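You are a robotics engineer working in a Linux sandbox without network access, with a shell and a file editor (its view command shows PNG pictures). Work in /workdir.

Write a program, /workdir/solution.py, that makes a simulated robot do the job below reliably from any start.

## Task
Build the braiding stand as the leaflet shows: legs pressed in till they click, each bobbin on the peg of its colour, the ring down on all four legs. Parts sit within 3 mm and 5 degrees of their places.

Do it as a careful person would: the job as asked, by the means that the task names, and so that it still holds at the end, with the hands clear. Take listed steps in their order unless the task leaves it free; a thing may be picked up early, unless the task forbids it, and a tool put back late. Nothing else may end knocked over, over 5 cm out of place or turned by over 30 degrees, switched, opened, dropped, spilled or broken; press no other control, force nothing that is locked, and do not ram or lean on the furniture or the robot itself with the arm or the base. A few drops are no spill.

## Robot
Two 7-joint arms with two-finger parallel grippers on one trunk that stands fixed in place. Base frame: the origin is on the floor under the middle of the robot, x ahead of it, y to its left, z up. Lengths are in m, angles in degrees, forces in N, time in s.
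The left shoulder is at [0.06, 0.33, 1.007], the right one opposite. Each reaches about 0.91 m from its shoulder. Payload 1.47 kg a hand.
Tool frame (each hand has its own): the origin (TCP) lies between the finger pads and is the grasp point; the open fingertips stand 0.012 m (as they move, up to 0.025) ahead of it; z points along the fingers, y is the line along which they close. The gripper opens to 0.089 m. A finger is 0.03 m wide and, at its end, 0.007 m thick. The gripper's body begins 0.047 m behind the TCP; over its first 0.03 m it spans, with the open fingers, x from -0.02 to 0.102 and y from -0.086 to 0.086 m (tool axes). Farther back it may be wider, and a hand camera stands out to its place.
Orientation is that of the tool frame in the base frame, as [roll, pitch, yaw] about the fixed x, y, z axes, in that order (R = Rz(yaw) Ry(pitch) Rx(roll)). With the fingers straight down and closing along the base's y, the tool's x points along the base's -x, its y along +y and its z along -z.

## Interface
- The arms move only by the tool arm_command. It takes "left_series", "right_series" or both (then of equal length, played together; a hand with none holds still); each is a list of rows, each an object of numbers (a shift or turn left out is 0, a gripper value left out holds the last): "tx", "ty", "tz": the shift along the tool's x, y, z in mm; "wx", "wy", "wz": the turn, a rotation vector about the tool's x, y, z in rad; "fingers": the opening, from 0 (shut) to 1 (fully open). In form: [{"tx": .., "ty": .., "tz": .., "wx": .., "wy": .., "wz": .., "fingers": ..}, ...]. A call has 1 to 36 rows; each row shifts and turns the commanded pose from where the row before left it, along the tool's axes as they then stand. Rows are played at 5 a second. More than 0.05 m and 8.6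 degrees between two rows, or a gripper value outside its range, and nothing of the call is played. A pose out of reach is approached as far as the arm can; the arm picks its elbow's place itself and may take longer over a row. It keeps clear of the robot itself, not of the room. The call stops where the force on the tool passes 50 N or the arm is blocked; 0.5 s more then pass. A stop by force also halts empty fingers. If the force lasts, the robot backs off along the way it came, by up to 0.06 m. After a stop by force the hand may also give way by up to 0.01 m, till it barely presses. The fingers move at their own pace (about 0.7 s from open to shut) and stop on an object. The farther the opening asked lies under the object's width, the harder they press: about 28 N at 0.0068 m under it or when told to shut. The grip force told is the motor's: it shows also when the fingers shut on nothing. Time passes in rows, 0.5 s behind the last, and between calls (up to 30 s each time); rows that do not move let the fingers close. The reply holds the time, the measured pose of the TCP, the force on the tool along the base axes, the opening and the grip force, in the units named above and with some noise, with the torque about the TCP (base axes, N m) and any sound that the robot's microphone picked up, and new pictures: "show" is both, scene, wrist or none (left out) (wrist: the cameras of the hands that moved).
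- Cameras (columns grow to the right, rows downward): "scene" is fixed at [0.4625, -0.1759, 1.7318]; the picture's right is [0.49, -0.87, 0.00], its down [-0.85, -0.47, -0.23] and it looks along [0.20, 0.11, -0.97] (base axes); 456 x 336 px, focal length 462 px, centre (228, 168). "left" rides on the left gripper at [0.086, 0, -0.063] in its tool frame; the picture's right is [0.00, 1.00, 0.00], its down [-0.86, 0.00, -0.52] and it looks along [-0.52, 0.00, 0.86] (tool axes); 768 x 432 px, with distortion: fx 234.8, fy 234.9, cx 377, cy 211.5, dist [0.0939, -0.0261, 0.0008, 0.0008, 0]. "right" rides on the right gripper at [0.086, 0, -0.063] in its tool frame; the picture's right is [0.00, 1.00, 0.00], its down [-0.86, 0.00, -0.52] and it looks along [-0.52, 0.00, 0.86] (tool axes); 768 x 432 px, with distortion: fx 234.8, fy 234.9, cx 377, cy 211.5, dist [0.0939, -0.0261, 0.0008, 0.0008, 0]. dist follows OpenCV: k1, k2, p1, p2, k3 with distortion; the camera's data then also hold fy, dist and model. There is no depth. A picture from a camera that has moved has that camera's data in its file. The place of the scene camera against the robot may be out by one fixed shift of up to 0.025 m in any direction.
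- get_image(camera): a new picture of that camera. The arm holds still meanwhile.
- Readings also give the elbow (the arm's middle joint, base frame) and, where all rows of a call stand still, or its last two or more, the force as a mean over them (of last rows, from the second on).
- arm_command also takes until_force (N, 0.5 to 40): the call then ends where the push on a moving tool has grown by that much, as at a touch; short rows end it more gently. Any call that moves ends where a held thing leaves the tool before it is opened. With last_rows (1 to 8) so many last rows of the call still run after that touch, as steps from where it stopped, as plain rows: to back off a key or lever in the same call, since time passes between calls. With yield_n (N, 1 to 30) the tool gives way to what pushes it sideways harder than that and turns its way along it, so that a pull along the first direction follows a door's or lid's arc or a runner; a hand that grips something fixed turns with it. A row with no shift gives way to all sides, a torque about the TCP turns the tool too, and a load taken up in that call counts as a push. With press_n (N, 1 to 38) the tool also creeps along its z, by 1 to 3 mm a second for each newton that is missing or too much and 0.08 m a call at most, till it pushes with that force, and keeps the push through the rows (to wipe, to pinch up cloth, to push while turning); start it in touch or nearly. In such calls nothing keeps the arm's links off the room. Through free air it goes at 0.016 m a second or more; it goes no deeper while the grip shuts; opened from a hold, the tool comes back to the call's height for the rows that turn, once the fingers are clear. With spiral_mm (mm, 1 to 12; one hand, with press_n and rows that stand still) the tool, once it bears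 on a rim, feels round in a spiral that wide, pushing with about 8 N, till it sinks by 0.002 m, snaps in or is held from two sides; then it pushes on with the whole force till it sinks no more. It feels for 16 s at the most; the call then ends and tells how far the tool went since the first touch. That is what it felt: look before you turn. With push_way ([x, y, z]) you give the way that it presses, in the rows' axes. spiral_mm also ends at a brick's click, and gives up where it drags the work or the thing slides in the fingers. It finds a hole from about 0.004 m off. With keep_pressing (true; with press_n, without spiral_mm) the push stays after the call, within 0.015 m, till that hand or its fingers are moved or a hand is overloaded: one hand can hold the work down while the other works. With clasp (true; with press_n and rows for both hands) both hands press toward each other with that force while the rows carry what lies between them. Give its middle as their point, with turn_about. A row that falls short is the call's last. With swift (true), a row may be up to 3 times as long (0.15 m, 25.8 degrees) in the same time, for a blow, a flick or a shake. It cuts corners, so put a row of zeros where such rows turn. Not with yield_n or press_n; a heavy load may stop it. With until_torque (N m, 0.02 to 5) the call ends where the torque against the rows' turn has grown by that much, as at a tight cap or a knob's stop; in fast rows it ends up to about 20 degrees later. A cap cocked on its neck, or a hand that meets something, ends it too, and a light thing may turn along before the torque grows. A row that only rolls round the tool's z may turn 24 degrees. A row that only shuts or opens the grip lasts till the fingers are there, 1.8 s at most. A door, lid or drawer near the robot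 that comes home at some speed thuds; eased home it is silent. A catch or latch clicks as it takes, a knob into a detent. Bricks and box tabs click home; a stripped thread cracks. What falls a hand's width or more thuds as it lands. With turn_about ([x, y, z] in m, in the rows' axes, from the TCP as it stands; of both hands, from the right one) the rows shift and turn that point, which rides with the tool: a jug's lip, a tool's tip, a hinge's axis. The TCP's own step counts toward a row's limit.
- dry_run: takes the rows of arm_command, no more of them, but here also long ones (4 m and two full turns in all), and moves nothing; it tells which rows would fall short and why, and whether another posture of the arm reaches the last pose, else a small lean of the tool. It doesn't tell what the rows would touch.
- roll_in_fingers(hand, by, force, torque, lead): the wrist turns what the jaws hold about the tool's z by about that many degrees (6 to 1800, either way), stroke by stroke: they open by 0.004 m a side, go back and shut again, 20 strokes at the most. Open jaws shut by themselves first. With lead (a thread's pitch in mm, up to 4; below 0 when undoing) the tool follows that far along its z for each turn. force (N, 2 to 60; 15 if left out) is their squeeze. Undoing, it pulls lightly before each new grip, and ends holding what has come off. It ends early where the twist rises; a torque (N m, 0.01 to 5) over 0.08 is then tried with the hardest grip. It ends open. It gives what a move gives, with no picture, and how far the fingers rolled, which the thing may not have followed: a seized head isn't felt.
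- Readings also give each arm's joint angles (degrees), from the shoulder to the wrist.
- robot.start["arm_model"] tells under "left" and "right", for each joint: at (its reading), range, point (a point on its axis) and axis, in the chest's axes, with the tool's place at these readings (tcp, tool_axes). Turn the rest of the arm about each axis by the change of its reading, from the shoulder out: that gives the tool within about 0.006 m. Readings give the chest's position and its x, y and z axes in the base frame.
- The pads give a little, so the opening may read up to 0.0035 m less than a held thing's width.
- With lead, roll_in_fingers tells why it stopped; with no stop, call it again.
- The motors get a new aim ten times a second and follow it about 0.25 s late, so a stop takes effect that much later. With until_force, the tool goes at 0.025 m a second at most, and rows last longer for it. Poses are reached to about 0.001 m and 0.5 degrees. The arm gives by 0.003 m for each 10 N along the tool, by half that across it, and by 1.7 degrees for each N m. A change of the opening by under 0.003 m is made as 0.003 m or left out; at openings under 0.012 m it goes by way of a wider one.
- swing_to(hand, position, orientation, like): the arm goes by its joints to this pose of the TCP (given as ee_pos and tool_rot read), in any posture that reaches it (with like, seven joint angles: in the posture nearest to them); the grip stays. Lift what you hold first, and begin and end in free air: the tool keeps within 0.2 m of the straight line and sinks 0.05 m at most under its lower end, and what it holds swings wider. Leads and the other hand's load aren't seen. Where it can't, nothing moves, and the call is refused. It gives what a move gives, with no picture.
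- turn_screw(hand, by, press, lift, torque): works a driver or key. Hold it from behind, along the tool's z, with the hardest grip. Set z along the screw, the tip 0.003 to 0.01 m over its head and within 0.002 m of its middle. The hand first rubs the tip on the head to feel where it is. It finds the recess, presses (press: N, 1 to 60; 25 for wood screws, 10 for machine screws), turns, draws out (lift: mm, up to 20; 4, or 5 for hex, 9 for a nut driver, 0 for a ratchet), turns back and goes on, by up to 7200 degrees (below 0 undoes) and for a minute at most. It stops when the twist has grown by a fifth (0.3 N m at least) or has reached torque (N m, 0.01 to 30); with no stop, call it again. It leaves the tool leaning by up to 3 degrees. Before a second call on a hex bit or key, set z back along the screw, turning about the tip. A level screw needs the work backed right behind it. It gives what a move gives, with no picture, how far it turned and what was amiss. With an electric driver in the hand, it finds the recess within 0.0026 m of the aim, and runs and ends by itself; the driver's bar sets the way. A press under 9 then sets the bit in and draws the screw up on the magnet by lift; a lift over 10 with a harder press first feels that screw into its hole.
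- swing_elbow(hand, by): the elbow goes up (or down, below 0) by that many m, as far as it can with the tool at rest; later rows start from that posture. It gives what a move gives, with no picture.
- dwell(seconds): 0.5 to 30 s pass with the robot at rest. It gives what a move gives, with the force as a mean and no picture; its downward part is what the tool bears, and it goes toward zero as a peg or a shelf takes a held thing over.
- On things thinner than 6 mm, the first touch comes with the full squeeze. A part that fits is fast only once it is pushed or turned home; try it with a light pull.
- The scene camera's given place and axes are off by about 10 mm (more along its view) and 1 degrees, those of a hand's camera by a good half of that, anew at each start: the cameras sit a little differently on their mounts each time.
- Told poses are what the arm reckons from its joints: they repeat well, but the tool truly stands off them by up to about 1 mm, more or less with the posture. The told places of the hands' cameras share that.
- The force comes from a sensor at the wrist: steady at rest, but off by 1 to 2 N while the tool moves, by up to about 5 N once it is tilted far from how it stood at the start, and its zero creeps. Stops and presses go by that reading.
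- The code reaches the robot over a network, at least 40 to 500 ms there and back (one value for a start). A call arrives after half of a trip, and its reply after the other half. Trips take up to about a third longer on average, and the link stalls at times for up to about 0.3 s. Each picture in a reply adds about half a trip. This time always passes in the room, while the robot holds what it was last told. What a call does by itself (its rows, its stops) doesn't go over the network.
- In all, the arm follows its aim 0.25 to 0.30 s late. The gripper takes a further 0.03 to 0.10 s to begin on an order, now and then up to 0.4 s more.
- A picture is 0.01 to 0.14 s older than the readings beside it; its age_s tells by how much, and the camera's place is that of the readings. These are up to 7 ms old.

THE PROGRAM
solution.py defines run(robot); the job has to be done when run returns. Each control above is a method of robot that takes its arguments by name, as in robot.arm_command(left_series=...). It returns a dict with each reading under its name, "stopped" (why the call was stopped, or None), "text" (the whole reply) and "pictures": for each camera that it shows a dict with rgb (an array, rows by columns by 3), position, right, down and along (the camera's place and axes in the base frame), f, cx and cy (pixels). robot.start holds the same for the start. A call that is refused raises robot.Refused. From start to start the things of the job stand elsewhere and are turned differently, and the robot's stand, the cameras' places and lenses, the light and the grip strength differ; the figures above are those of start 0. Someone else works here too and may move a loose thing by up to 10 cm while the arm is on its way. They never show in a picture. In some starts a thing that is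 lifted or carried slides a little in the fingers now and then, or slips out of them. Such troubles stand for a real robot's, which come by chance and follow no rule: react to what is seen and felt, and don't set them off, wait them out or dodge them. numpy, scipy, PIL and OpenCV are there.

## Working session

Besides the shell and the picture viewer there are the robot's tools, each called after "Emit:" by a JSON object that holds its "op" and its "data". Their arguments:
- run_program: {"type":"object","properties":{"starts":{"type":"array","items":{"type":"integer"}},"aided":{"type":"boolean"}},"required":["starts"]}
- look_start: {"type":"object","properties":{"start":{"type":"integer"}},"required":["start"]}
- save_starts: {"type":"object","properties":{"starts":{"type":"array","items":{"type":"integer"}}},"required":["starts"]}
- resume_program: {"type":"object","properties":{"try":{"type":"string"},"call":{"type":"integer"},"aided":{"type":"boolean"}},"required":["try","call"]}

Start 0 reads:
time_s: 0.0
left_ee_pos: [0.4788, 0.2377, 1.0043]
left_tool_rot: [180.0, 0.1, 180.0]
left_wrist_force: [0.0, 0.0, 0.0]
left_moment: [0.0, 0.0, 0.0]
left_opening: 0.0887
left_finger_force: 0.1
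left_joint angles: [90.6, -28.5, -66.3, 119.3, -27.0, 74.7, -145.2]
left_elbow: [0.11, 0.451, 1.2739]
right_ee_pos: [0.3988, -0.2354, 1.0663]
right_tool_rot: [-180.0, 0.1, 179.9]
right_wrist_force: [0.0, 0.0, 0.0]
right_moment: [0.0, 0.0, 0.0]
right_opening: 0.0887
right_finger_force: 0.0
right_joint angles: [76.0, -38.4, -43.3, 123.2, -25.3, 87.0, -139.1]
right_elbow: [0.058, -0.4858, 1.2599]
chest position: [0.0001, -0.0001, 1.0069]
chest axes: [[1.0, -0.0004, 0.0], [0.0004, 1.0, 0.0], [0.0, 0.0, 1.0]]
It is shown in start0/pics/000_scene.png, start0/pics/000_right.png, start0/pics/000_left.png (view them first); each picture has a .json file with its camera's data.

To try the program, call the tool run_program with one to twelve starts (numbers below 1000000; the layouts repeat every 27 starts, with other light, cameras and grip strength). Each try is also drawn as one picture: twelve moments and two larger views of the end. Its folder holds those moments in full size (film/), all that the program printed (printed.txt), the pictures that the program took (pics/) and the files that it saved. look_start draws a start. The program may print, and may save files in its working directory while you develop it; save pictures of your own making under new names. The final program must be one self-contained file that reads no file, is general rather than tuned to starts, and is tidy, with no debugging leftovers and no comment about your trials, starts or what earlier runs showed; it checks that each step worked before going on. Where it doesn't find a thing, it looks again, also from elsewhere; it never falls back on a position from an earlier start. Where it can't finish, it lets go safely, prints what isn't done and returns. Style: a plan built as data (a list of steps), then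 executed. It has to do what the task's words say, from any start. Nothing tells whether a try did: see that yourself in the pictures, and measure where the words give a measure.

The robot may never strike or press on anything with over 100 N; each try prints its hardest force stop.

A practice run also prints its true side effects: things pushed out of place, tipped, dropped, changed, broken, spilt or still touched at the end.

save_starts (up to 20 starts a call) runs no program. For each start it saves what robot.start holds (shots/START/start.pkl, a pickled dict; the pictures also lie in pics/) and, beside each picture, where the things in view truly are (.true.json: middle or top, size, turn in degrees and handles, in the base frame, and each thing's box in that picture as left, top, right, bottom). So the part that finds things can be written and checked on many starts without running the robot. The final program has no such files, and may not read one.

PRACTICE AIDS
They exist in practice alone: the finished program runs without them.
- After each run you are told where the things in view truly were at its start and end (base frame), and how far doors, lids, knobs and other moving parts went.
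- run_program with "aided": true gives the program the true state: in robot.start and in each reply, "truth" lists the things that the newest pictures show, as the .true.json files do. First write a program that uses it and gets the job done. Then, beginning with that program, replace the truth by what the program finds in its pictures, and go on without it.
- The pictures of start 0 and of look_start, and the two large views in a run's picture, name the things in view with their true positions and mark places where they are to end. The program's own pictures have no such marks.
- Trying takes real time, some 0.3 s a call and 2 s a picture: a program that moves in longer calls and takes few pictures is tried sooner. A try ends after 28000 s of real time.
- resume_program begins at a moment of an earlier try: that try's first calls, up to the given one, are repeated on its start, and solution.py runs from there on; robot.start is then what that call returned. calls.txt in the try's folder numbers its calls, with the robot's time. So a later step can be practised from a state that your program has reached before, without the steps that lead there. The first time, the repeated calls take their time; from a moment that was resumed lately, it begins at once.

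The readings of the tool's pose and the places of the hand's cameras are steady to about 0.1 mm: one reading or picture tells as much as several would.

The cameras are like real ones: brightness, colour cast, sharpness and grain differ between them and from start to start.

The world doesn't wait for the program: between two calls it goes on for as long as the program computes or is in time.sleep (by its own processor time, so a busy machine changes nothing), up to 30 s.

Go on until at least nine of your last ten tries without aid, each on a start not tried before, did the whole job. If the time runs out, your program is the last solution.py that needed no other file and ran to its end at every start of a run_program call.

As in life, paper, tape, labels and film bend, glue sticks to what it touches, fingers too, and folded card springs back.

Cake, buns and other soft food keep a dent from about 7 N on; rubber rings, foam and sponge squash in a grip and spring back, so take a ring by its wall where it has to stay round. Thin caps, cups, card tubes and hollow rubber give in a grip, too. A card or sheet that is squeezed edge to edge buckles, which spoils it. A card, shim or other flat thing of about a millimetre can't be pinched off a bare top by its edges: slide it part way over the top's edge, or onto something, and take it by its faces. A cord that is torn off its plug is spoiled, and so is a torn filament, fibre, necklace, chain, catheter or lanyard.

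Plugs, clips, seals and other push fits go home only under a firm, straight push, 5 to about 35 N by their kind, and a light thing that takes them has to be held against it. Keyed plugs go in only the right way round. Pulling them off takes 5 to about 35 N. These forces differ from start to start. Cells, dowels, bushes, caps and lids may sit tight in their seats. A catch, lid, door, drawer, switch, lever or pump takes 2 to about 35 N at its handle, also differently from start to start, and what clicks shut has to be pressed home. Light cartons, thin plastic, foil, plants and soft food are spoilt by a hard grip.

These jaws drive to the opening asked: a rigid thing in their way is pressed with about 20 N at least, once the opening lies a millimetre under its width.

```bash
cd /workdir; ls -laR . | head -50; cat start0/pics/*.json; nproc; free -g; python3 -c "import cv2, scipy, numpy; print(cv2.__version__, scipy.__version__, numpy.__version__)"; pip list 2>/dev/null | head -50
```

```text
.:
total 16
drwxr-xr-x  4 agent agent 4096 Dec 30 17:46 .
drwxr-xr-x 22 root  root  4096 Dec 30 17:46 ..
drwxr-xr-x  2 agent agent 4096 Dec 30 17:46 pics
drwxr-xr-x  3 agent agent 4096 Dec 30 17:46 start0

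./pics:
total 8
drwxr-xr-x 2 agent agent 4096 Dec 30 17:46 .
drwxr-xr-x 4 agent agent 4096 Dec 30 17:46 ..

./start0:
total 12
drwxr-xr-x 3 agent agent 4096 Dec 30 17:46 .
drwxr-xr-x 4 agent agent 4096 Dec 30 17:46 ..
drwxr-xr-x 2 agent agent 4096 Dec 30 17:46 pics

./start0/pics:
total 1052
drwxr-xr-x 2 agent agent   4096 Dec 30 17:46 .
drwxr-xr-x 3 agent agent   4096 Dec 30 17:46 ..
-rw-r--r-- 1 agent agent    273 Jan  1  1970 000_left.json
-rw-r--r-- 1 agent agent 362494 Jan  1  1970 000_left.png
-rw-r--r-- 1 agent agent    275 Jan  1  1970 000_right.json
-rw-r--r-- 1 agent agent 412100 Jan  1  1970 000_right.png
-rw-r--r-- 1 agent agent    199 Jan  1  1970 000_scene.json
-rw-r--r-- 1 agent agent 276201 Jan  1  1970 000_scene.png
{"position": [0.3922, 0.2377, 1.0674], "right": [0.0003, 1.0, 0.0004], "down": [0.8558, -0.0005, 0.5175], "along": [0.5175, 0.0002, -0.8558], "f": 234.8, "cx": 377.0, "cy": 211.5, "fy": 234.9, "dist": [0.0939, -0.0261, 0.0008, 0.0008, 0], "model": "radial", "age_s": 0.086}{"position": [0.3123, -0.2347, 1.1295], "right": [0.0015, 1.0, 0.0004], "down": [0.8558, -0.0015, 0.5173], "along": [0.5173, -0.0005, -0.8558], "f": 234.8, "cx": 377.0, "cy": 211.5, "fy": 234.9, "dist": [0.0939, -0.0261, 0.0008, 0.0008, 0], "model": "radial", "age_s": 0.075}{"position": [0.4625, -0.1759, 1.7318], "right": [0.4872, -0.8733, 0.0], "down": [-0.8505, -0.4745, -0.2269], "along": [0.1981, 0.1105, -0.9739], "f": 461.6, "cx": 228.0, "cy": 168.0, "age_s": 0.079}2
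               total        used        free      shared  buff/cache   available
Mem:               3           0           3           0           0           3
Swap:              0           0           0
4.12.0 1.16.1 2.3.5
```

View /workdir/start0/pics/000_scene.png

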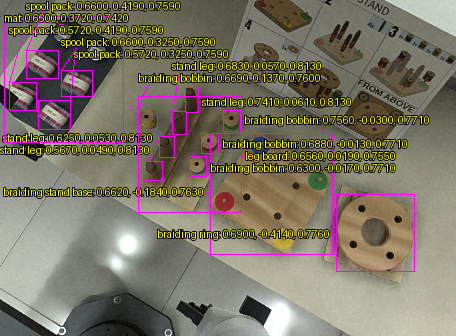

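View /workdir/start0/pics/000_right.png

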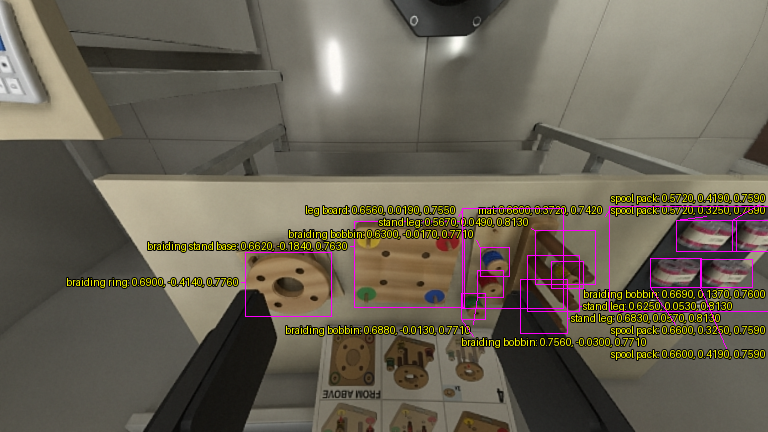

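View /workdir/start0/pics/000_left.png

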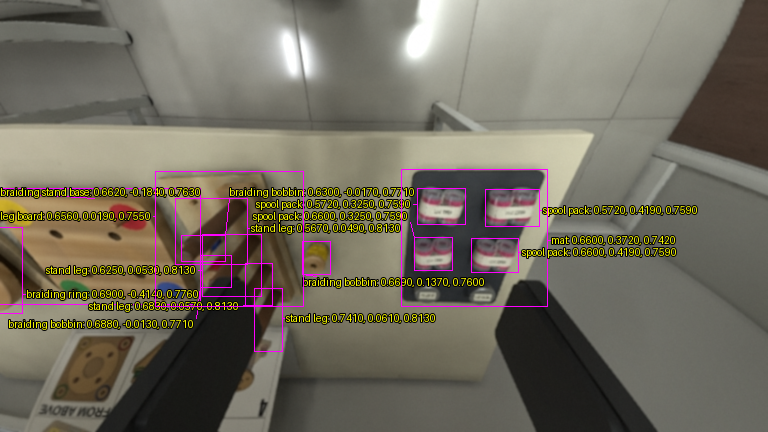

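Emit:
{"op": "save_starts", "data": {"starts": [0,1,2,3,4,5,6,7,8,9,10,11,12,13]}}

```text
shots/0: start.pkl, pics/000_scene.true.json, pics/000_right.true.json, pics/000_left.true.json
shots/1: start.pkl, pics/000_scene.true.json, pics/000_right.true.json, pics/000_left.true.json
shots/2: start.pkl, pics/000_scene.true.json, pics/000_right.true.json, pics/000_left.true.json
shots/3: start.pkl, pics/000_scene.true.json, pics/000_right.true.json, pics/000_left.true.json
shots/4: start.pkl, pics/000_scene.true.json, pics/000_right.true.json, pics/000_left.true.json
shots/5: start.pkl, pics/000_scene.true.json, pics/000_right.true.json, pics/000_left.true.json
shots/6: start.pkl, pics/000_scene.true.json, pics/000_right.true.json, pics/000_left.true.json
shots/7: start.pkl, pics/000_scene.true.json, pics/000_right.true.json, pics/000_left.true.json
shots/8: start.pkl, pics/000_scene.true.json, pics/000_right.true.json, pics/000_left.true.json
shots/9: start.pkl, pics/000_scene.true.json, pics/000_right.true.json, pics/000_left.true.json
shots/10: start.pkl, pics/000_scene.true.json, pics/000_right.true.json, pics/000_left.true.json
shots/11: start.pkl, pics/000_scene.true.json, pics/000_right.true.json, pics/000_left.true.json
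shots/12: start.pkl, pics/000_scene.true.json, pics/000_right.true.json, pics/000_left.true.json
shots/13: start.pkl, pics/000_scene.true.json, pics/000_right.true.json, pics/000_left.true.json
```

```bash
cd /workdir; ls -R shots/0; cat shots/0/pics/000_scene.true.json; echo; python3 -c "
import pickle
d=pickle.load(open('shots/0/start.pkl','rb'))
for k,v in d.items():
    if k=='pictures':
        for c,p in v.items():
            print(c,{a:(b.shape if hasattr(b,'shape') and b.ndim>1 else b) for a,b in p.items()})
    else: print(k,':',v)
"
```

```text
shots/0:
pics
start.pkl

shots/0/pics:
000_left.json
000_left.png
000_left.true.json
000_right.json
000_right.png
000_right.true.json
000_scene.json
000_scene.png
000_scene.true.json
{"time_s": 0.0, "things": [{"name": "braiding stand base", "centre": [0.662, -0.184, 0.763], "size": [0.2, 0.2, 0.046], "yaw": -93.0, "tilt": 0, "foot_top_z": [0.74, 0.786], "box": [210, 133, 332, 254]}, {"name": "braiding bobbin", "centre": [0.688, -0.013, 0.771], "size": [0.036, 0.036, 0.04], "yaw": 14.0, "tilt": 0, "foot_top_z": [0.751, 0.791], "box": [201, 133, 218, 153]}, {"name": "braiding bobbin", "centre": [0.669, 0.137, 0.76], "size": [0.036, 0.036, 0.04], "yaw": 122.0, "tilt": 0, "foot_top_z": [0.74, 0.78], "box": [138, 109, 157, 129]}, {"name": "braiding bobbin", "centre": [0.756, -0.03, 0.771], "size": [0.036, 0.036, 0.04], "yaw": 115.0, "tilt": 0, "foot_top_z": [0.751, 0.791], "box": [223, 110, 240, 131]}, {"name": "braiding bobbin", "centre": [0.63, -0.017, 0.771], "size": [0.036, 0.036, 0.04], "yaw": -36.0, "tilt": 0, "foot_top_z": [0.751, 0.791], "box": [189, 156, 206, 176]}, {"name": "braiding ring", "centre": [0.69, -0.414, 0.776], "size": [0.16, 0.16, 0.018], "yaw": -77.0, "tilt": 0, "foot_top_z": [0.767, 0.785], "box":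 [336, 194, 414, 271]}, {"name": "stand leg", "centre": [0.567, 0.049, 0.813], "size": [0.022, 0.022, 0.117], "yaw": -86.0, "tilt": 0, "foot_top_z": [0.755, 0.872], "box": [145, 161, 162, 180]}, {"name": "stand leg", "centre": [0.625, 0.053, 0.813], "size": [0.022, 0.022, 0.117], "yaw": -86.0, "tilt": 0, "foot_top_z": [0.755, 0.872], "box": [159, 136, 174, 157]}, {"name": "stand leg", "centre": [0.683, 0.057, 0.813], "size": [0.022, 0.022, 0.117], "yaw": -86.0, "tilt": 0, "foot_top_z": [0.755, 0.872], "box": [172, 111, 186, 134]}, {"name": "stand leg", "centre": [0.741, 0.061, 0.813], "size": [0.022, 0.022, 0.117], "yaw": -86.0, "tilt": 0, "foot_top_z": [0.755, 0.872], "box": [185, 87, 198, 112]}, {"name": "spool pack", "centre": [0.572, 0.325, 0.759], "size": [0.058, 0.044, 0.029], "yaw": -95.0, "tilt": 0, "foot_top_z": [0.745, 0.774], "box": [38, 100, 70, 129]}, {"name": "spool pack", "centre": [0.66, 0.325, 0.759], "size": [0.058, 0.044, 0.029], "yaw": -84.0, "tilt": 0, "foot_top_z": [0.745, 0.774], "box": [61, 70, 92, 96]}, {"name": "spool pack", "centre": [0.572, 0.419, 0.759], "size": [0.058, 0.044, 0.029], "yaw": -86.0, "tilt": 0, "foot_top_z": [0.745, 0.774], "box": [9, 82, 36, 110]}, {"name": "mat", "centre": [0.66, 0.372, 0.742], "size": [0.176, 0.27, 0.005], "yaw": -90.0, "tilt": 0, "foot_top_z": [0.74, 0.745], "box": [4, 16, 123, 142]}, {"name": "spool pack", "centre": [0.66, 0.419, 0.759], "size": [0.058, 0.044, 0.029], "yaw": -92.0, "tilt": 0, "foot_top_z": [0.745, 0.774], "box": [26, 50, 58, 78]}, {"name": "leg board", "centre": [0.656, 0.019, 0.755], "size": [0.136, 0.244, 0.031], "yaw": -86.0, "tilt": 0, "foot_top_z": [0.74, 0.771], "box": [138, 96, 241, 212]}]}
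stopped : None
text : time_s: 0.0
left_ee_pos: [0.4788, 0.2377, 1.0043]
left_tool_rot: [180.0, 0.1, 180.0]
left_wrist_force: [0.0, 0.0, 0.0]
left_moment: [0.0, 0.0, 0.0]
left_opening: 0.0887
left_finger_force: 0.1
left_joint angles: [90.6, -28.5, -66.3, 119.3, -27.0, 74.7, -145.2]
left_elbow: [0.11, 0.451, 1.2739]
right_ee_pos: [0.3988, -0.2354, 1.0663]
right_tool_rot: [-180.0, 0.1, 179.9]
right_wrist_force: [0.0, 0.0, 0.0]
right_moment: [0.0, 0.0, 0.0]
right_opening: 0.0887
right_finger_force: 0.0
right_joint angles: [76.0, -38.4, -43.3, 123.2, -25.3, 87.0, -139.1]
right_elbow: [0.058, -0.4858, 1.2599]
chest position: [0.0001, -0.0001, 1.0069]
chest axes: [[1.0, -0.0004, 0.0], [0.0004, 1.0, 0.0], [0.0, 0.0, 1.0]]
time_s : 0.0
left_ee_pos : [0.4788, 0.2377, 1.0043]
left_tool_rot : [180.0, 0.1, 180.0]
left_wrist_force : [0.0, 0.0, 0.0]
left_moment : [0.0, 0.0, 0.0]
left_opening : 0.0887
left_finger_force : 0.1
left_joint angles : [90.6, -28.5, -66.3, 119.3, -27.0, 74.7, -145.2]
left_elbow : [0.11, 0.451, 1.2739]
right_ee_pos : [0.3988, -0.2354, 1.0663]
right_tool_rot : [-180.0, 0.1, 179.9]
right_wrist_force : [0.0, 0.0, 0.0]
right_moment : [0.0, 0.0, 0.0]
right_opening : 0.0887
right_finger_force : 0.0
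right_joint angles : [76.0, -38.4, -43.3, 123.2, -25.3, 87.0, -139.1]
right_elbow : [0.058, -0.4858, 1.2599]
chest position : [0.0001, -0.0001, 1.0069]
chest axes : [[1.0, -0.0004, 0.0], [0.0004, 1.0, 0.0], [0.0, 0.0, 1.0]]
scene {'position': array([ 0.4625, -0.1759,  1.7318]), 'right': array([ 0.4872, -0.8733,  0.    ]), 'down': array([-0.8505, -0.4745, -0.2269]), 'along': array([ 0.1981,  0.1105, -0.9739]), 'f': 461.6, 'cx': 228.0, 'cy': 168.0, 'age_s': 0.079, 'rgb': (336, 456, 3)}
right {'position': array([ 0.3123, -0.2347,  1.1295]), 'right': array([1.5e-03, 1.0e+00, 4.0e-04]), 'down': array([ 0.8558, -0.0015,  0.5173]), 'along': array([ 5.173e-01, -5.000e-04, -8.558e-01]), 'f': 234.8, 'cx': 377.0, 'cy': 211.5, 'fy': 234.9, 'dist': array([ 0.0939, -0.0261,  0.0008,  0.0008,  0.    ]), 'model': 'radial', 'age_s': 0.075, 'rgb': (432, 768, 3)}
left {'position': array([0.3922, 0.2377, 1.0674]), 'right': array([3.e-04, 1.e+00, 4.e-04]), 'down': array([ 8.558e-01, -5.000e-04,  5.175e-01]), 'along': array([ 5.175e-01,  2.000e-04, -8.558e-01]), 'f': 234.8, 'cx': 377.0, 'cy': 211.5, 'fy': 234.9, 'dist': array([ 0.0939, -0.0261,  0.0008,  0.0008,  0.    ]), 'model': 'radial', 'age_s': 0.086, 'rgb': (432, 768, 3)}
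arm_model : {'left': {'at': [90.61, -28.54, -66.31, 119.32, -27.02, 74.7, -145.19], 'range': [[-175.0, 175.0], [-116.0, 118.0], [-175.0, 175.0], [-3.0, 181.0], [-175.0, 175.0], [-95.0, 178.0], [-175.0, 175.0]], 'point': [[0.06, 0.33, 0.0], [0.06, 0.33, 0.0], [0.0615, 0.47, 0.2574], [0.1094, 0.4509, 0.2675], [0.4158, 0.281, 0.2441], [0.4158, 0.281, 0.2441], [0.4783, 0.2377, 0.1472]], 'axis': [[0.0, 0.0, -1.0], [0.9999, -0.0106, 0.0], [-0.0051, -0.4777, -0.8785], [0.4103, 0.8001, -0.4375], [-0.7926, 0.5502, 0.2628], [0.5704, 0.8213, 0.0009], [-0.0015, -0.0001, 1.0]], 'slides': [False, False, False, False, False, False, False], 'tcp': [0.4786, 0.2377, -0.0026], 'tool_axes': [[-1.0, -0.0006, -0.0015], [-0.0006, 1.0, 0.0001], [0.0015, 0.0001, -1.0]]}, 'right': {'at': [76.0, -38.39, -43.32, 123.17, -25.29, 87.04, -139.06], 'range': [[-175.0, 175.0], [-116.0, 118.0], [-175.0, 175.0], [-3.0, 181.0], [-175.0, 175.0], [-95.0, 178.0], [-175.0, 175.0]], 'point': [[0.06, -0.33, 0.0], [0.06, -0.33, 0.0], [0.016, -0.5065, 0.2297], [0.0582, -0.4862, 0.2534], [0.3411, -0.2849, 0.306], [0.3411, -0.2849, 0.306], [0.3986, -0.2352, 0.2091]], 'axis': [[0.0, 0.0, 1.0], [-0.9703, 0.242, 0.0], [-0.1503, -0.6025, 0.7838], [-0.5758, 0.6978, 0.426], [0.7549, 0.6538, -0.0507], [-0.6547, 0.7559, -0.0006], [0.0011, 0.0002, -1.0]], 'slides': [False, False, False, False, False, False, False], 'tcp': [0.3988, -0.2351, 0.0593], 'tool_axes': [[-1.0, 0.0007, -0.0011], [0.0007, 1.0, 0.0002], [0.0011, 0.0002, -1.0]]}}
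```

Emit:
{"op": "save_starts", "data": {"starts": [14,15,16,17,18,19,20,21,22,23,24,25,26]}}

```text
shots/14: start.pkl, pics/000_scene.true.json, pics/000_right.true.json, pics/000_left.true.json
shots/15: start.pkl, pics/000_scene.true.json, pics/000_right.true.json, pics/000_left.true.json
shots/16: start.pkl, pics/000_scene.true.json, pics/000_right.true.json, pics/000_left.true.json
shots/17: start.pkl, pics/000_scene.true.json, pics/000_right.true.json, pics/000_left.true.json
shots/18: start.pkl, pics/000_scene.true.json, pics/000_right.true.json, pics/000_left.true.json
shots/19: start.pkl, pics/000_scene.true.json, pics/000_right.true.json, pics/000_left.true.json
shots/20: start.pkl, pics/000_scene.true.json, pics/000_right.true.json, pics/000_left.true.json
shots/21: start.pkl, pics/000_scene.true.json, pics/000_right.true.json, pics/000_left.true.json
shots/22: start.pkl, pics/000_scene.true.json, pics/000_right.true.json, pics/000_left.true.json
shots/23: start.pkl, pics/000_scene.true.json, pics/000_right.true.json, pics/000_left.true.json
shots/24: start.pkl, pics/000_scene.true.json, pics/000_right.true.json, pics/000_left.true.json
shots/25: start.pkl, pics/000_scene.true.json, pics/000_right.true.json, pics/000_left.true.json
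shots/26: start.pkl, pics/000_scene.true.json, pics/000_right.true.json, pics/000_left.true.json
```

```bash
cd /workdir; mkdir -p v; python3 -c "
import cv2
im=cv2.imread('shots/0/pics/000_scene.png'); cv2.imwrite('v/a.png',cv2.resize(im,None,fx=3,fy=3,interpolation=cv2.INTER_CUBIC))
im=cv2.imread('shots/0/pics/000_right.png'); cv2.imwrite('v/b.png',cv2.resize(im[150:,200:650],None,fx=3,fy=3,interpolation=cv2.INTER_CUBIC))
"
```

```text
(no output)
```

View /workdir/v/a.png

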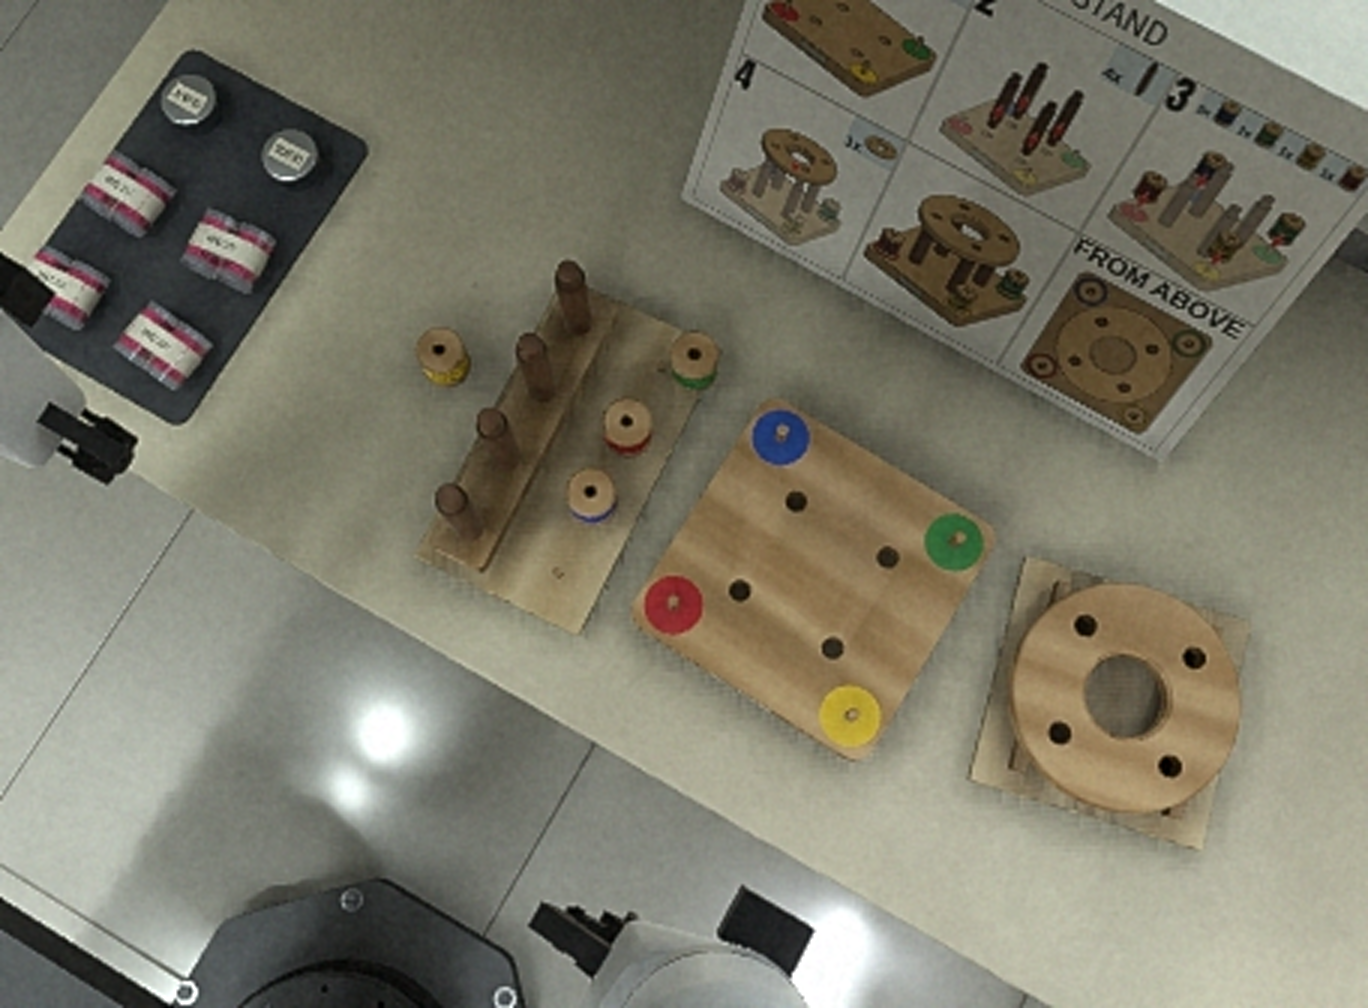

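View /workdir/v/b.png

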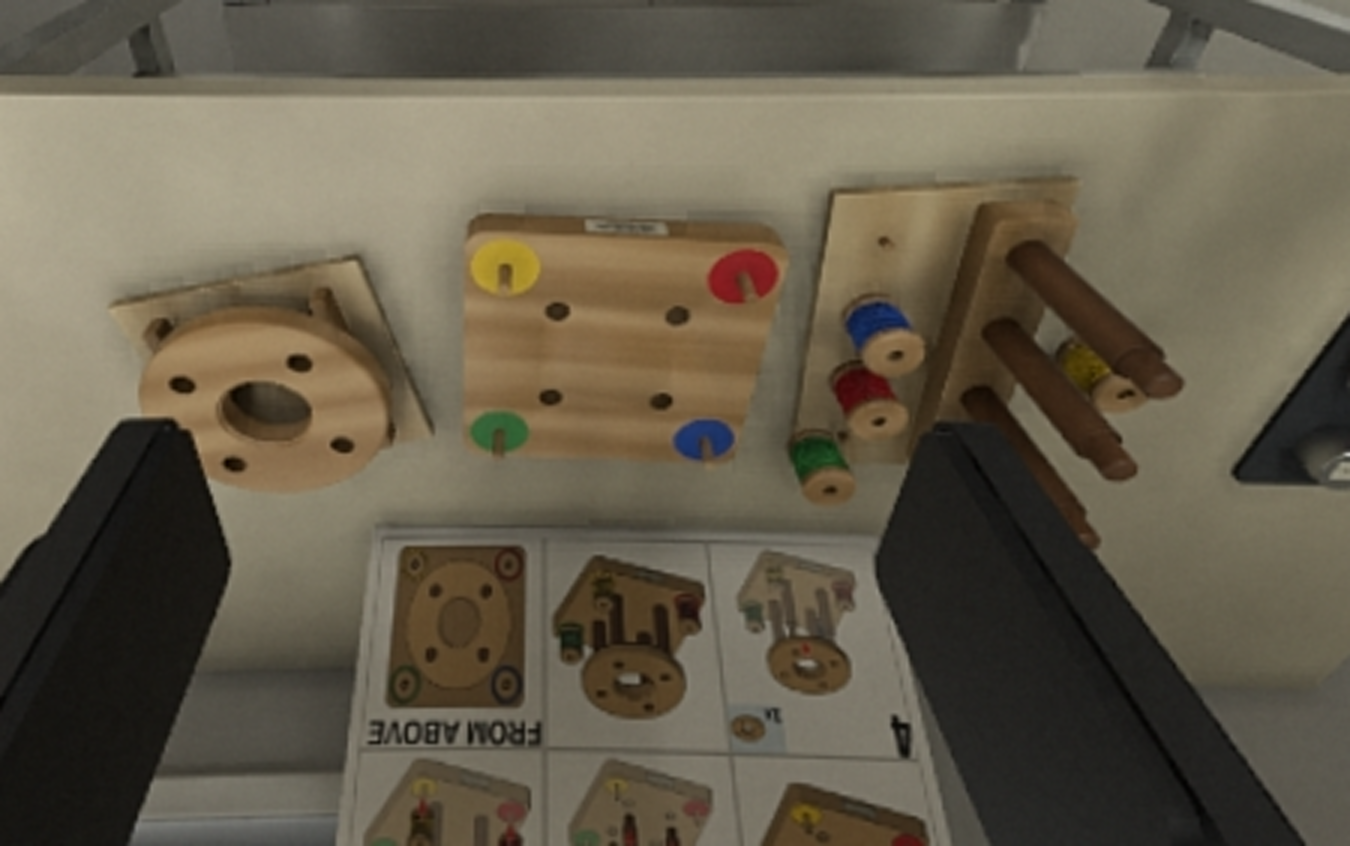

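```bash
cd /workdir; python3 -c "
import cv2, numpy as np
for k in range(3):
    ims=[]
    for s in range(9*k,9*k+9):
        im=cv2.imread(f'shots/{s}/pics/000_scene.png'); print(s,im.shape)
        im=cv2.resize(im,(570,420),interpolation=cv2.INTER_CUBIC)
        cv2.putText(im,str(s),(5,25),0,0.9,(0,0,255),2)
        ims.append(im)
    cv2.imwrite(f'v/m{k}.png',np.vstack([np.hstack(ims[3*i:3*i+3]) for i in range(3)]))
"
python3 -c "
import json,pickle
for s in range(27):
    th={}
    for c in ['scene','left','right']:
        for t in json.load(open(f'/workdir/shots/{s}/pics/000_{c}.true.json'))['things']:
            th[(t['name'],tuple(t['centre']))]=t
    d=pickle.load(open(f'/workdir/shots/{s}/start.pkl','rb'))
    print('---',s,d['left_ee_pos'],d['right_ee_pos'],d['chest position'],d['scene']['position'] if 'scene' in d else d['pictures']['scene']['position'])
    for k in sorted(th):
        t=th[k]
        if 'spool' in t['name']: continue
        print('  ',t['name'],t['centre'],t['size'],t['yaw'],t['tilt'],t['foot_top_z'])
" > v/all.txt; head -120 v/all.txt
```

```text
0 (336, 456, 3)
1 (336, 456, 3)
2 (336, 456, 3)
3 (336, 456, 3)
4 (336, 456, 3)
5 (336, 456, 3)
6 (336, 456, 3)
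7 (336, 456, 3)
8 (336, 456, 3)
9 (336, 456, 3)
10 (336, 456, 3)
11 (336, 456, 3)
12 (336, 456, 3)
13 (336, 456, 3)
14 (336, 456, 3)
15 (336, 456, 3)
16 (336, 456, 3)
17 (336, 456, 3)
18 (336, 456, 3)
19 (336, 456, 3)
20 (336, 456, 3)
21 (336, 456, 3)
22 (336, 456, 3)
23 (336, 456, 3)
24 (336, 456, 3)
25 (336, 456, 3)
26 (336, 456, 3)
--- 0 [0.4788, 0.2377, 1.0043] [0.3988, -0.2354, 1.0663] [0.0001, -0.0001, 1.0069] [ 0.4625 -0.1759  1.7318]
   braiding bobbin [0.63, -0.017, 0.771] [0.036, 0.036, 0.04] -36.0 0 [0.751, 0.791]
   braiding bobbin [0.669, 0.137, 0.76] [0.036, 0.036, 0.04] 122.0 0 [0.74, 0.78]
   braiding bobbin [0.688, -0.013, 0.771] [0.036, 0.036, 0.04] 14.0 0 [0.751, 0.791]
   braiding bobbin [0.756, -0.03, 0.771] [0.036, 0.036, 0.04] 115.0 0 [0.751, 0.791]
   braiding ring [0.69, -0.414, 0.776] [0.16, 0.16, 0.018] -77.0 0 [0.767, 0.785]
   braiding stand base [0.662, -0.184, 0.763] [0.2, 0.2, 0.046] -93.0 0 [0.74, 0.786]
   leg board [0.656, 0.019, 0.755] [0.136, 0.244, 0.031] -86.0 0 [0.74, 0.771]
   mat [0.66, 0.372, 0.742] [0.176, 0.27, 0.005] -90.0 0 [0.74, 0.745]
   stand leg [0.567, 0.049, 0.813] [0.022, 0.022, 0.117] -86.0 0 [0.755, 0.872]
   stand leg [0.625, 0.053, 0.813] [0.022, 0.022, 0.117] -86.0 0 [0.755, 0.872]
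   stand leg [0.683, 0.057, 0.813] [0.022, 0.022, 0.117] -86.0 0 [0.755, 0.872]
   stand leg [0.741, 0.061, 0.813] [0.022, 0.022, 0.117] -86.0 0 [0.755, 0.872]
--- 1 [0.4172, 0.1992, 1.0174] [0.3712, -0.1236, 1.0707] [0.0, -0.0001, 1.007] [0.4174 0.1798 1.6467]
   braiding bobbin [0.52, -0.12, 0.76] [0.036, 0.036, 0.04] -177.0 0 [0.74, 0.78]
   braiding bobbin [0.583, 0.21, 0.764] [0.036, 0.036, 0.04] -72.0 17 [0.738, 0.79]
   braiding bobbin [0.631, 0.086, 0.771] [0.036, 0.036, 0.04] -40.0 0 [0.751, 0.791]
   braiding bobbin [0.689, 0.086, 0.771] [0.036, 0.036, 0.04] 10.0 0 [0.751, 0.791]
   braiding ring [0.647, -0.324, 0.776] [0.16, 0.16, 0.018] -85.0 0 [0.767, 0.785]
   braiding stand base [0.662, -0.104, 0.763] [0.2, 0.2, 0.046] -95.0 0 [0.74, 0.786]
   leg board [0.66, 0.12, 0.755] [0.136, 0.244, 0.031] -90.0 0 [0.74, 0.771]
   stand leg [0.573, 0.156, 0.813] [0.022, 0.022, 0.117] -90.0 0 [0.755, 0.872]
   stand leg [0.631, 0.156, 0.813] [0.022, 0.022, 0.117] -90.0 0 [0.755, 0.872]
   stand leg [0.689, 0.156, 0.813] [0.022, 0.022, 0.117] -90.0 0 [0.755, 0.872]
   stand leg [0.747, 0.156, 0.813] [0.022, 0.022, 0.117] -90.0 0 [0.755, 0.872]
--- 2 [0.446, 0.2078, 0.996] [0.3717, -0.1213, 1.0807] [0.0001, 0.0001, 1.007] [ 0.3157 -0.0811  1.694 ]
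   braiding bobbin [0.506, -0.062, 0.76] [0.036, 0.036, 0.04] 83.0 0 [0.74, 0.78]
   braiding bobbin [0.631, 0.086, 0.771] [0.036, 0.036, 0.04] -40.0 0 [0.751, 0.791]
   braiding bobbin [0.689, 0.086, 0.771] [0.036, 0.036, 0.04] 10.0 0 [0.751, 0.791]
   braiding bobbin [0.747, 0.086, 0.771] [0.036, 0.036, 0.04] 60.0 0 [0.751, 0.791]
   braiding ring [0.631, -0.364, 0.776] [0.16, 0.16, 0.018] -82.0 0 [0.767, 0.785]
   braiding stand base [0.686, -0.099, 0.763] [0.2, 0.2, 0.046] -81.0 0 [0.74, 0.786]
   clasp tin [0.748, 0.425, 0.756] [0.043, 0.043, 0.023] -90.0 0 [0.745, 0.768]
   leg board [0.66, 0.12, 0.755] [0.136, 0.244, 0.031] -90.0 0 [0.74, 0.771]
   mat [0.66, 0.472, 0.742] [0.176, 0.27, 0.005] -90.0 0 [0.74, 0.745]
   stand leg [0.573, 0.156, 0.813] [0.022, 0.022, 0.117] -90.0 0 [0.755, 0.872]
   stand leg [0.631, 0.156, 0.813] [0.022, 0.022, 0.117] -90.0 0 [0.755, 0.872]
   stand leg [0.689, 0.156, 0.813] [0.022, 0.022, 0.117] -90.0 0 [0.755, 0.872]
   stand leg [0.747, 0.156, 0.813] [0.022, 0.022, 0.117] -90.0 0 [0.755, 0.872]
--- 3 [0.4642, 0.2654, 1.0018] [0.3669, -0.1392, 1.0859] [-0.0002, 0.0, 1.0071] [ 0.443  -0.2767  1.7311]
   braiding bobbin [0.577, 0.203, 0.76] [0.036, 0.036, 0.04] -103.0 0 [0.74, 0.78]
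   braiding bobbin [0.631, 0.036, 0.771] [0.036, 0.036, 0.04] -40.0 0 [0.751, 0.791]
   braiding bobbin [0.689, 0.036, 0.771] [0.036, 0.036, 0.04] 10.0 0 [0.751, 0.791]
   braiding bobbin [0.781, 0.036, 0.771] [0.036, 0.036, 0.04] -156.0 0 [0.751, 0.791]
   braiding ring [0.631, -0.4, 0.776] [0.16, 0.16, 0.018] -114.0 0 [0.767, 0.785]
   braiding stand base [0.681, -0.149, 0.763] [0.2, 0.2, 0.046] -96.0 0 [0.74, 0.786]
   leg board [0.66, 0.07, 0.755] [0.136, 0.244, 0.031] -90.0 0 [0.74, 0.771]
   mat [0.66, 0.422, 0.742] [0.176, 0.27, 0.005] -90.0 0 [0.74, 0.745]
   stand leg [0.573, 0.106, 0.813] [0.022, 0.022, 0.117] -90.0 0 [0.755, 0.872]
   stand leg [0.631, 0.106, 0.813] [0.022, 0.022, 0.117] -90.0 0 [0.755, 0.872]
   stand leg [0.689, 0.106, 0.813] [0.022, 0.022, 0.117] -90.0 0 [0.755, 0.872]
   stand leg [0.747, 0.106, 0.813] [0.022, 0.022, 0.117] -90.0 0 [0.755, 0.872]
--- 4 [0.3841, 0.2582, 1.0629] [0.4524, -0.0983, 1.0077] [-0.0, -0.0001, 1.007] [0.3323 0.3205 1.9949]
   braiding bobbin [0.631, 0.136, 0.771] [0.036, 0.036, 0.04] -40.0 0 [0.751, 0.791]
   braiding bobbin [0.689, 0.136, 0.771] [0.036, 0.036, 0.04] 10.0 0 [0.751, 0.791]
   braiding bobbin [0.691, 0.262, 0.76] [0.036, 0.036, 0.04] 122.0 0 [0.74, 0.78]
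   braiding bobbin [0.779, 0.084, 0.76] [0.036, 0.036, 0.04] 105.0 0 [0.74, 0.78]
   braiding ring [0.647, -0.282, 0.776] [0.16, 0.16, 0.018] -77.0 0 [0.767, 0.785]
   braiding stand base [0.66, -0.05, 0.763] [0.2, 0.2, 0.046] -90.0 0 [0.74, 0.786]
   leg board [0.66, 0.17, 0.755] [0.136, 0.244, 0.031] -90.0 0 [0.74, 0.771]
   ring rest [0.647, -0.282, 0.753] [0.17, 0.17, 0.027] -77.0 0 [0.74, 0.767]
   stand leg [0.573, 0.206, 0.813] [0.022, 0.022, 0.117] -90.0 0 [0.755, 0.872]
   stand leg [0.631, 0.206, 0.813] [0.022, 0.022, 0.117] -90.0 0 [0.755, 0.872]
   stand leg [0.689, 0.206, 0.813] [0.022, 0.022, 0.117] -90.0 0 [0.755, 0.872]
   stand leg [0.747, 0.206, 0.813] [0.022, 0.022, 0.117] -90.0 0 [0.755, 0.872]
--- 5 [0.4019, 0.2298, 1.045] [0.4476, -0.1188, 0.9984] [-0.0002, -0.0002, 1.0069] [ 0.3646 -0.1575  1.6957]
   braiding bobbin [0.543, 0.068, 0.758] [0.036, 0.036, 0.04] 178.0 90 [0.734, 0.782]
   braiding bobbin [0.621, 0.139, 0.771] [0.036, 0.036, 0.04] -43.0 0 [0.751, 0.791]
   braiding bobbin [0.679, 0.136, 0.771] [0.036, 0.036, 0.04] 7.0 0 [0.751, 0.791]
   braiding bobbin [0.737, 0.133, 0.771] [0.036, 0.036, 0.04] 57.0 0 [0.751, 0.791]
   braiding ring [0.632, -0.271, 0.776] [0.16, 0.16, 0.018] -94.0 0 [0.767, 0.785]
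   braiding stand base [0.654, -0.055, 0.763] [0.2, 0.2, 0.046] -89.0 0 [0.74, 0.786]
   leg board [0.652, 0.172, 0.755] [0.136, 0.244, 0.031] -93.0 0 [0.74, 0.771]
   ring rest [0.632, -0.271, 0.753] [0.17, 0.17, 0.027] -94.0 0 [0.74, 0.767]
   stand leg [0.567, 0.213, 0.813] [0.022, 0.022, 0.117] -93.0 0 [0.755, 0.872]
   stand leg [0.625, 0.209, 0.813] [0.022, 0.022, 0.117] -93.0 0 [0.755, 0.872]
   stand leg [0.683, 0.206, 0.813] [0.022, 0.022, 0.117] -93.0 0 [0.755, 0.872]
   stand leg [0.741, 0.203, 0.813] [0.022, 0.022, 0.117] -93.0 0 [0.755, 0.872]
--- 6 [0.4264, 0.1801, 1.0035] [0.3738, -0.1166, 1.0818] [-0.0, 0.0001, 1.0072] [ 0.4565 -0.0213  1.73  ]
   braiding bobbin [0.631, 0.036, 0.771] [0.036, 0.036, 0.04] -40.0 0 [0.751, 0.791]
   braiding bobbin [0.689, 0.036, 0.771] [0.036, 0.036, 0.04] 10.0 0 [0.751, 0.791]
   braiding bobbin [0.734, 0.177, 0.76] [0.036, 0.036, 0.04] -131.0 0 [0.74, 0.78]
   braiding bobbin [0.744, -0.037, 0.758] [0.036, 0.036, 0.04] 173.0 90 [0.737, 0.778]
   braiding ring [0.633, -0.395, 0.776] [0.16, 0.16, 0.018] -86.0 0 [0.767, 0.785]
   braiding stand base [0.657, -0.157, 0.763] [0.2, 0.2, 0.046] -95.0 0 [0.74, 0.786]
   leg board [0.66, 0.07, 0.755] [0.136, 0.244, 0.031] -90.0 0 [0.74, 0.771]
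   mat [0.66, 0.422, 0.742] [0.176, 0.27, 0.005] -90.0 0 [0.74, 0.745]
   stand leg [0.573, 0.106, 0.813] [0.022, 0.022, 0.117] -90.0 0 [0.755, 0.872]
   stand leg [0.631, 0.106, 0.813] [0.022, 0.022, 0.117] -90.0 0 [0.755, 0.872]
   stand leg [0.689, 0.106, 0.813] [0.022, 0.022, 0.117] -90.0 0 [0.755, 0.872]
   stand leg [0.747, 0.106, 0.813] [0.022, 0.022, 0.117] -90.0 0 [0.755, 0.872]
--- 7 [0.3905, 0.2479, 1.0708] [0.3828, -0.0818, 1.0907] [0.0001, -0.0001, 1.0069] [0.342  0.087  1.6846]
   braiding bobbin [0.631, 0.086, 0.771] [0.036, 0.036, 0.04] -40.0 0 [0.751, 0.791]
   braiding bobbin [0.658, 0.245, 0.76] [0.036, 0.036, 0.04] -115.0 0 [0.74, 0.78]
   braiding bobbin [0.689, 0.086, 0.771] [0.036, 0.036, 0.04] 10.0 0 [0.751, 0.791]
   braiding bobbin [0.771, 0.085, 0.771] [0.036, 0.036, 0.04] -119.0 0 [0.751, 0.791]
   braiding ring [0.621, -0.326, 0.776] [0.16, 0.16, 0.018] -90.0 0 [0.767, 0.785]
   braiding stand base [0.674, -0.088, 0.763] [0.2, 0.2, 0.046] -87.0 0 [0.74, 0.786]
   leg board [0.66, 0.12, 0.755] [0.136, 0.244, 0.031] -90.0 0 [0.74, 0.771]
   stand leg [0.573, 0.156, 0.813] [0.022, 0.022, 0.117] -90.0 0 [0.755, 0.872]
   stand leg [0.631, 0.156, 0.813] [0.022, 0.022, 0.117] -90.0 0 [0.755, 0.872]
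   stand leg [0.689, 0.156, 0.813] [0.022, 0.022, 0.117] -90.0 0 [0.755, 0.872]
   stand leg [0.747, 0.156, 0.813] [0.022, 0.022, 0.117] -90.0 0 [0.755, 0.872]
--- 8 [0.402, 0.2291, 1.0497] [0.4458, -0.1237, 1.0476] [-0.0002, 0.0, 1.007] [ 0.4848 -0.1025  1.7537]
   braiding bobbin [0.562, 0.14, 0.76] [0.036, 0.036, 0.04] -37.0 0 [0.74, 0.78]
   braiding bobbin [0.681, 0.086, 0.771] [0.036, 0.036, 0.04] -40.0 0 [0.751, 0.791]
   braiding bobbin [0.739, 0.086, 0.771] [0.036, 0.036, 0.04] 10.0 0 [0.751, 0.791]
   braiding bobbin [0.818, 0.077, 0.771] [0.036, 0.036, 0.04] -120.0 0 [0.751, 0.791]
   braiding ring [0.673, -0.363, 0.776] [0.16, 0.16, 0.018] -67.0 0 [0.767, 0.785]
   braiding stand base [0.701, -0.086, 0.763] [0.2, 0.2, 0.046] -85.0 0 [0.74, 0.786]
   leg board [0.71, 0.12, 0.755] [0.136, 0.244, 0.031] -90.0 0 [0.74, 0.771]
   ring rest [0.673, -0.363, 0.753] [0.17, 0.17, 0.027] -67.0 0 [0.74, 0.767]
   stand leg [0.623, 0.156, 0.813] [0.022, 0.022, 0.117] -90.0 0 [0.755, 0.872]
   stand leg [0.681, 0.156, 0.813] [0.022, 0.022, 0.117] -90.0 0 [0.755, 0.872]
   stand leg [0.739, 0.156, 0.813] [0.022, 0.022, 0.117] -90.0 0 [0.755, 0.872]
   stand leg [0.797, 0.156, 0.813] [0.022, 0.022, 0.117] -90.0 0 [0.755, 0.872]
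--- 9 [0.4607, 0.2346, 1.06] [0.4418, -0.1371, 1.043] [-0.0, 0.0002, 1.0071] [0.2123 0.2488 1.9873]
   braiding bobbin [0.499, 0.172, 0.76] [0.036, 0.036, 0.04] -116.0 0 [0.74, 0.78]
   braiding bobbin [0.631, 0.086, 0.771] [0.036, 0.036, 0.04] -40.0 0 [0.751, 0.791]
   braiding bobbin [0.689, 0.086, 0.771] [0.036, 0.036, 0.04] 10.0 0 [0.751, 0.791]
```

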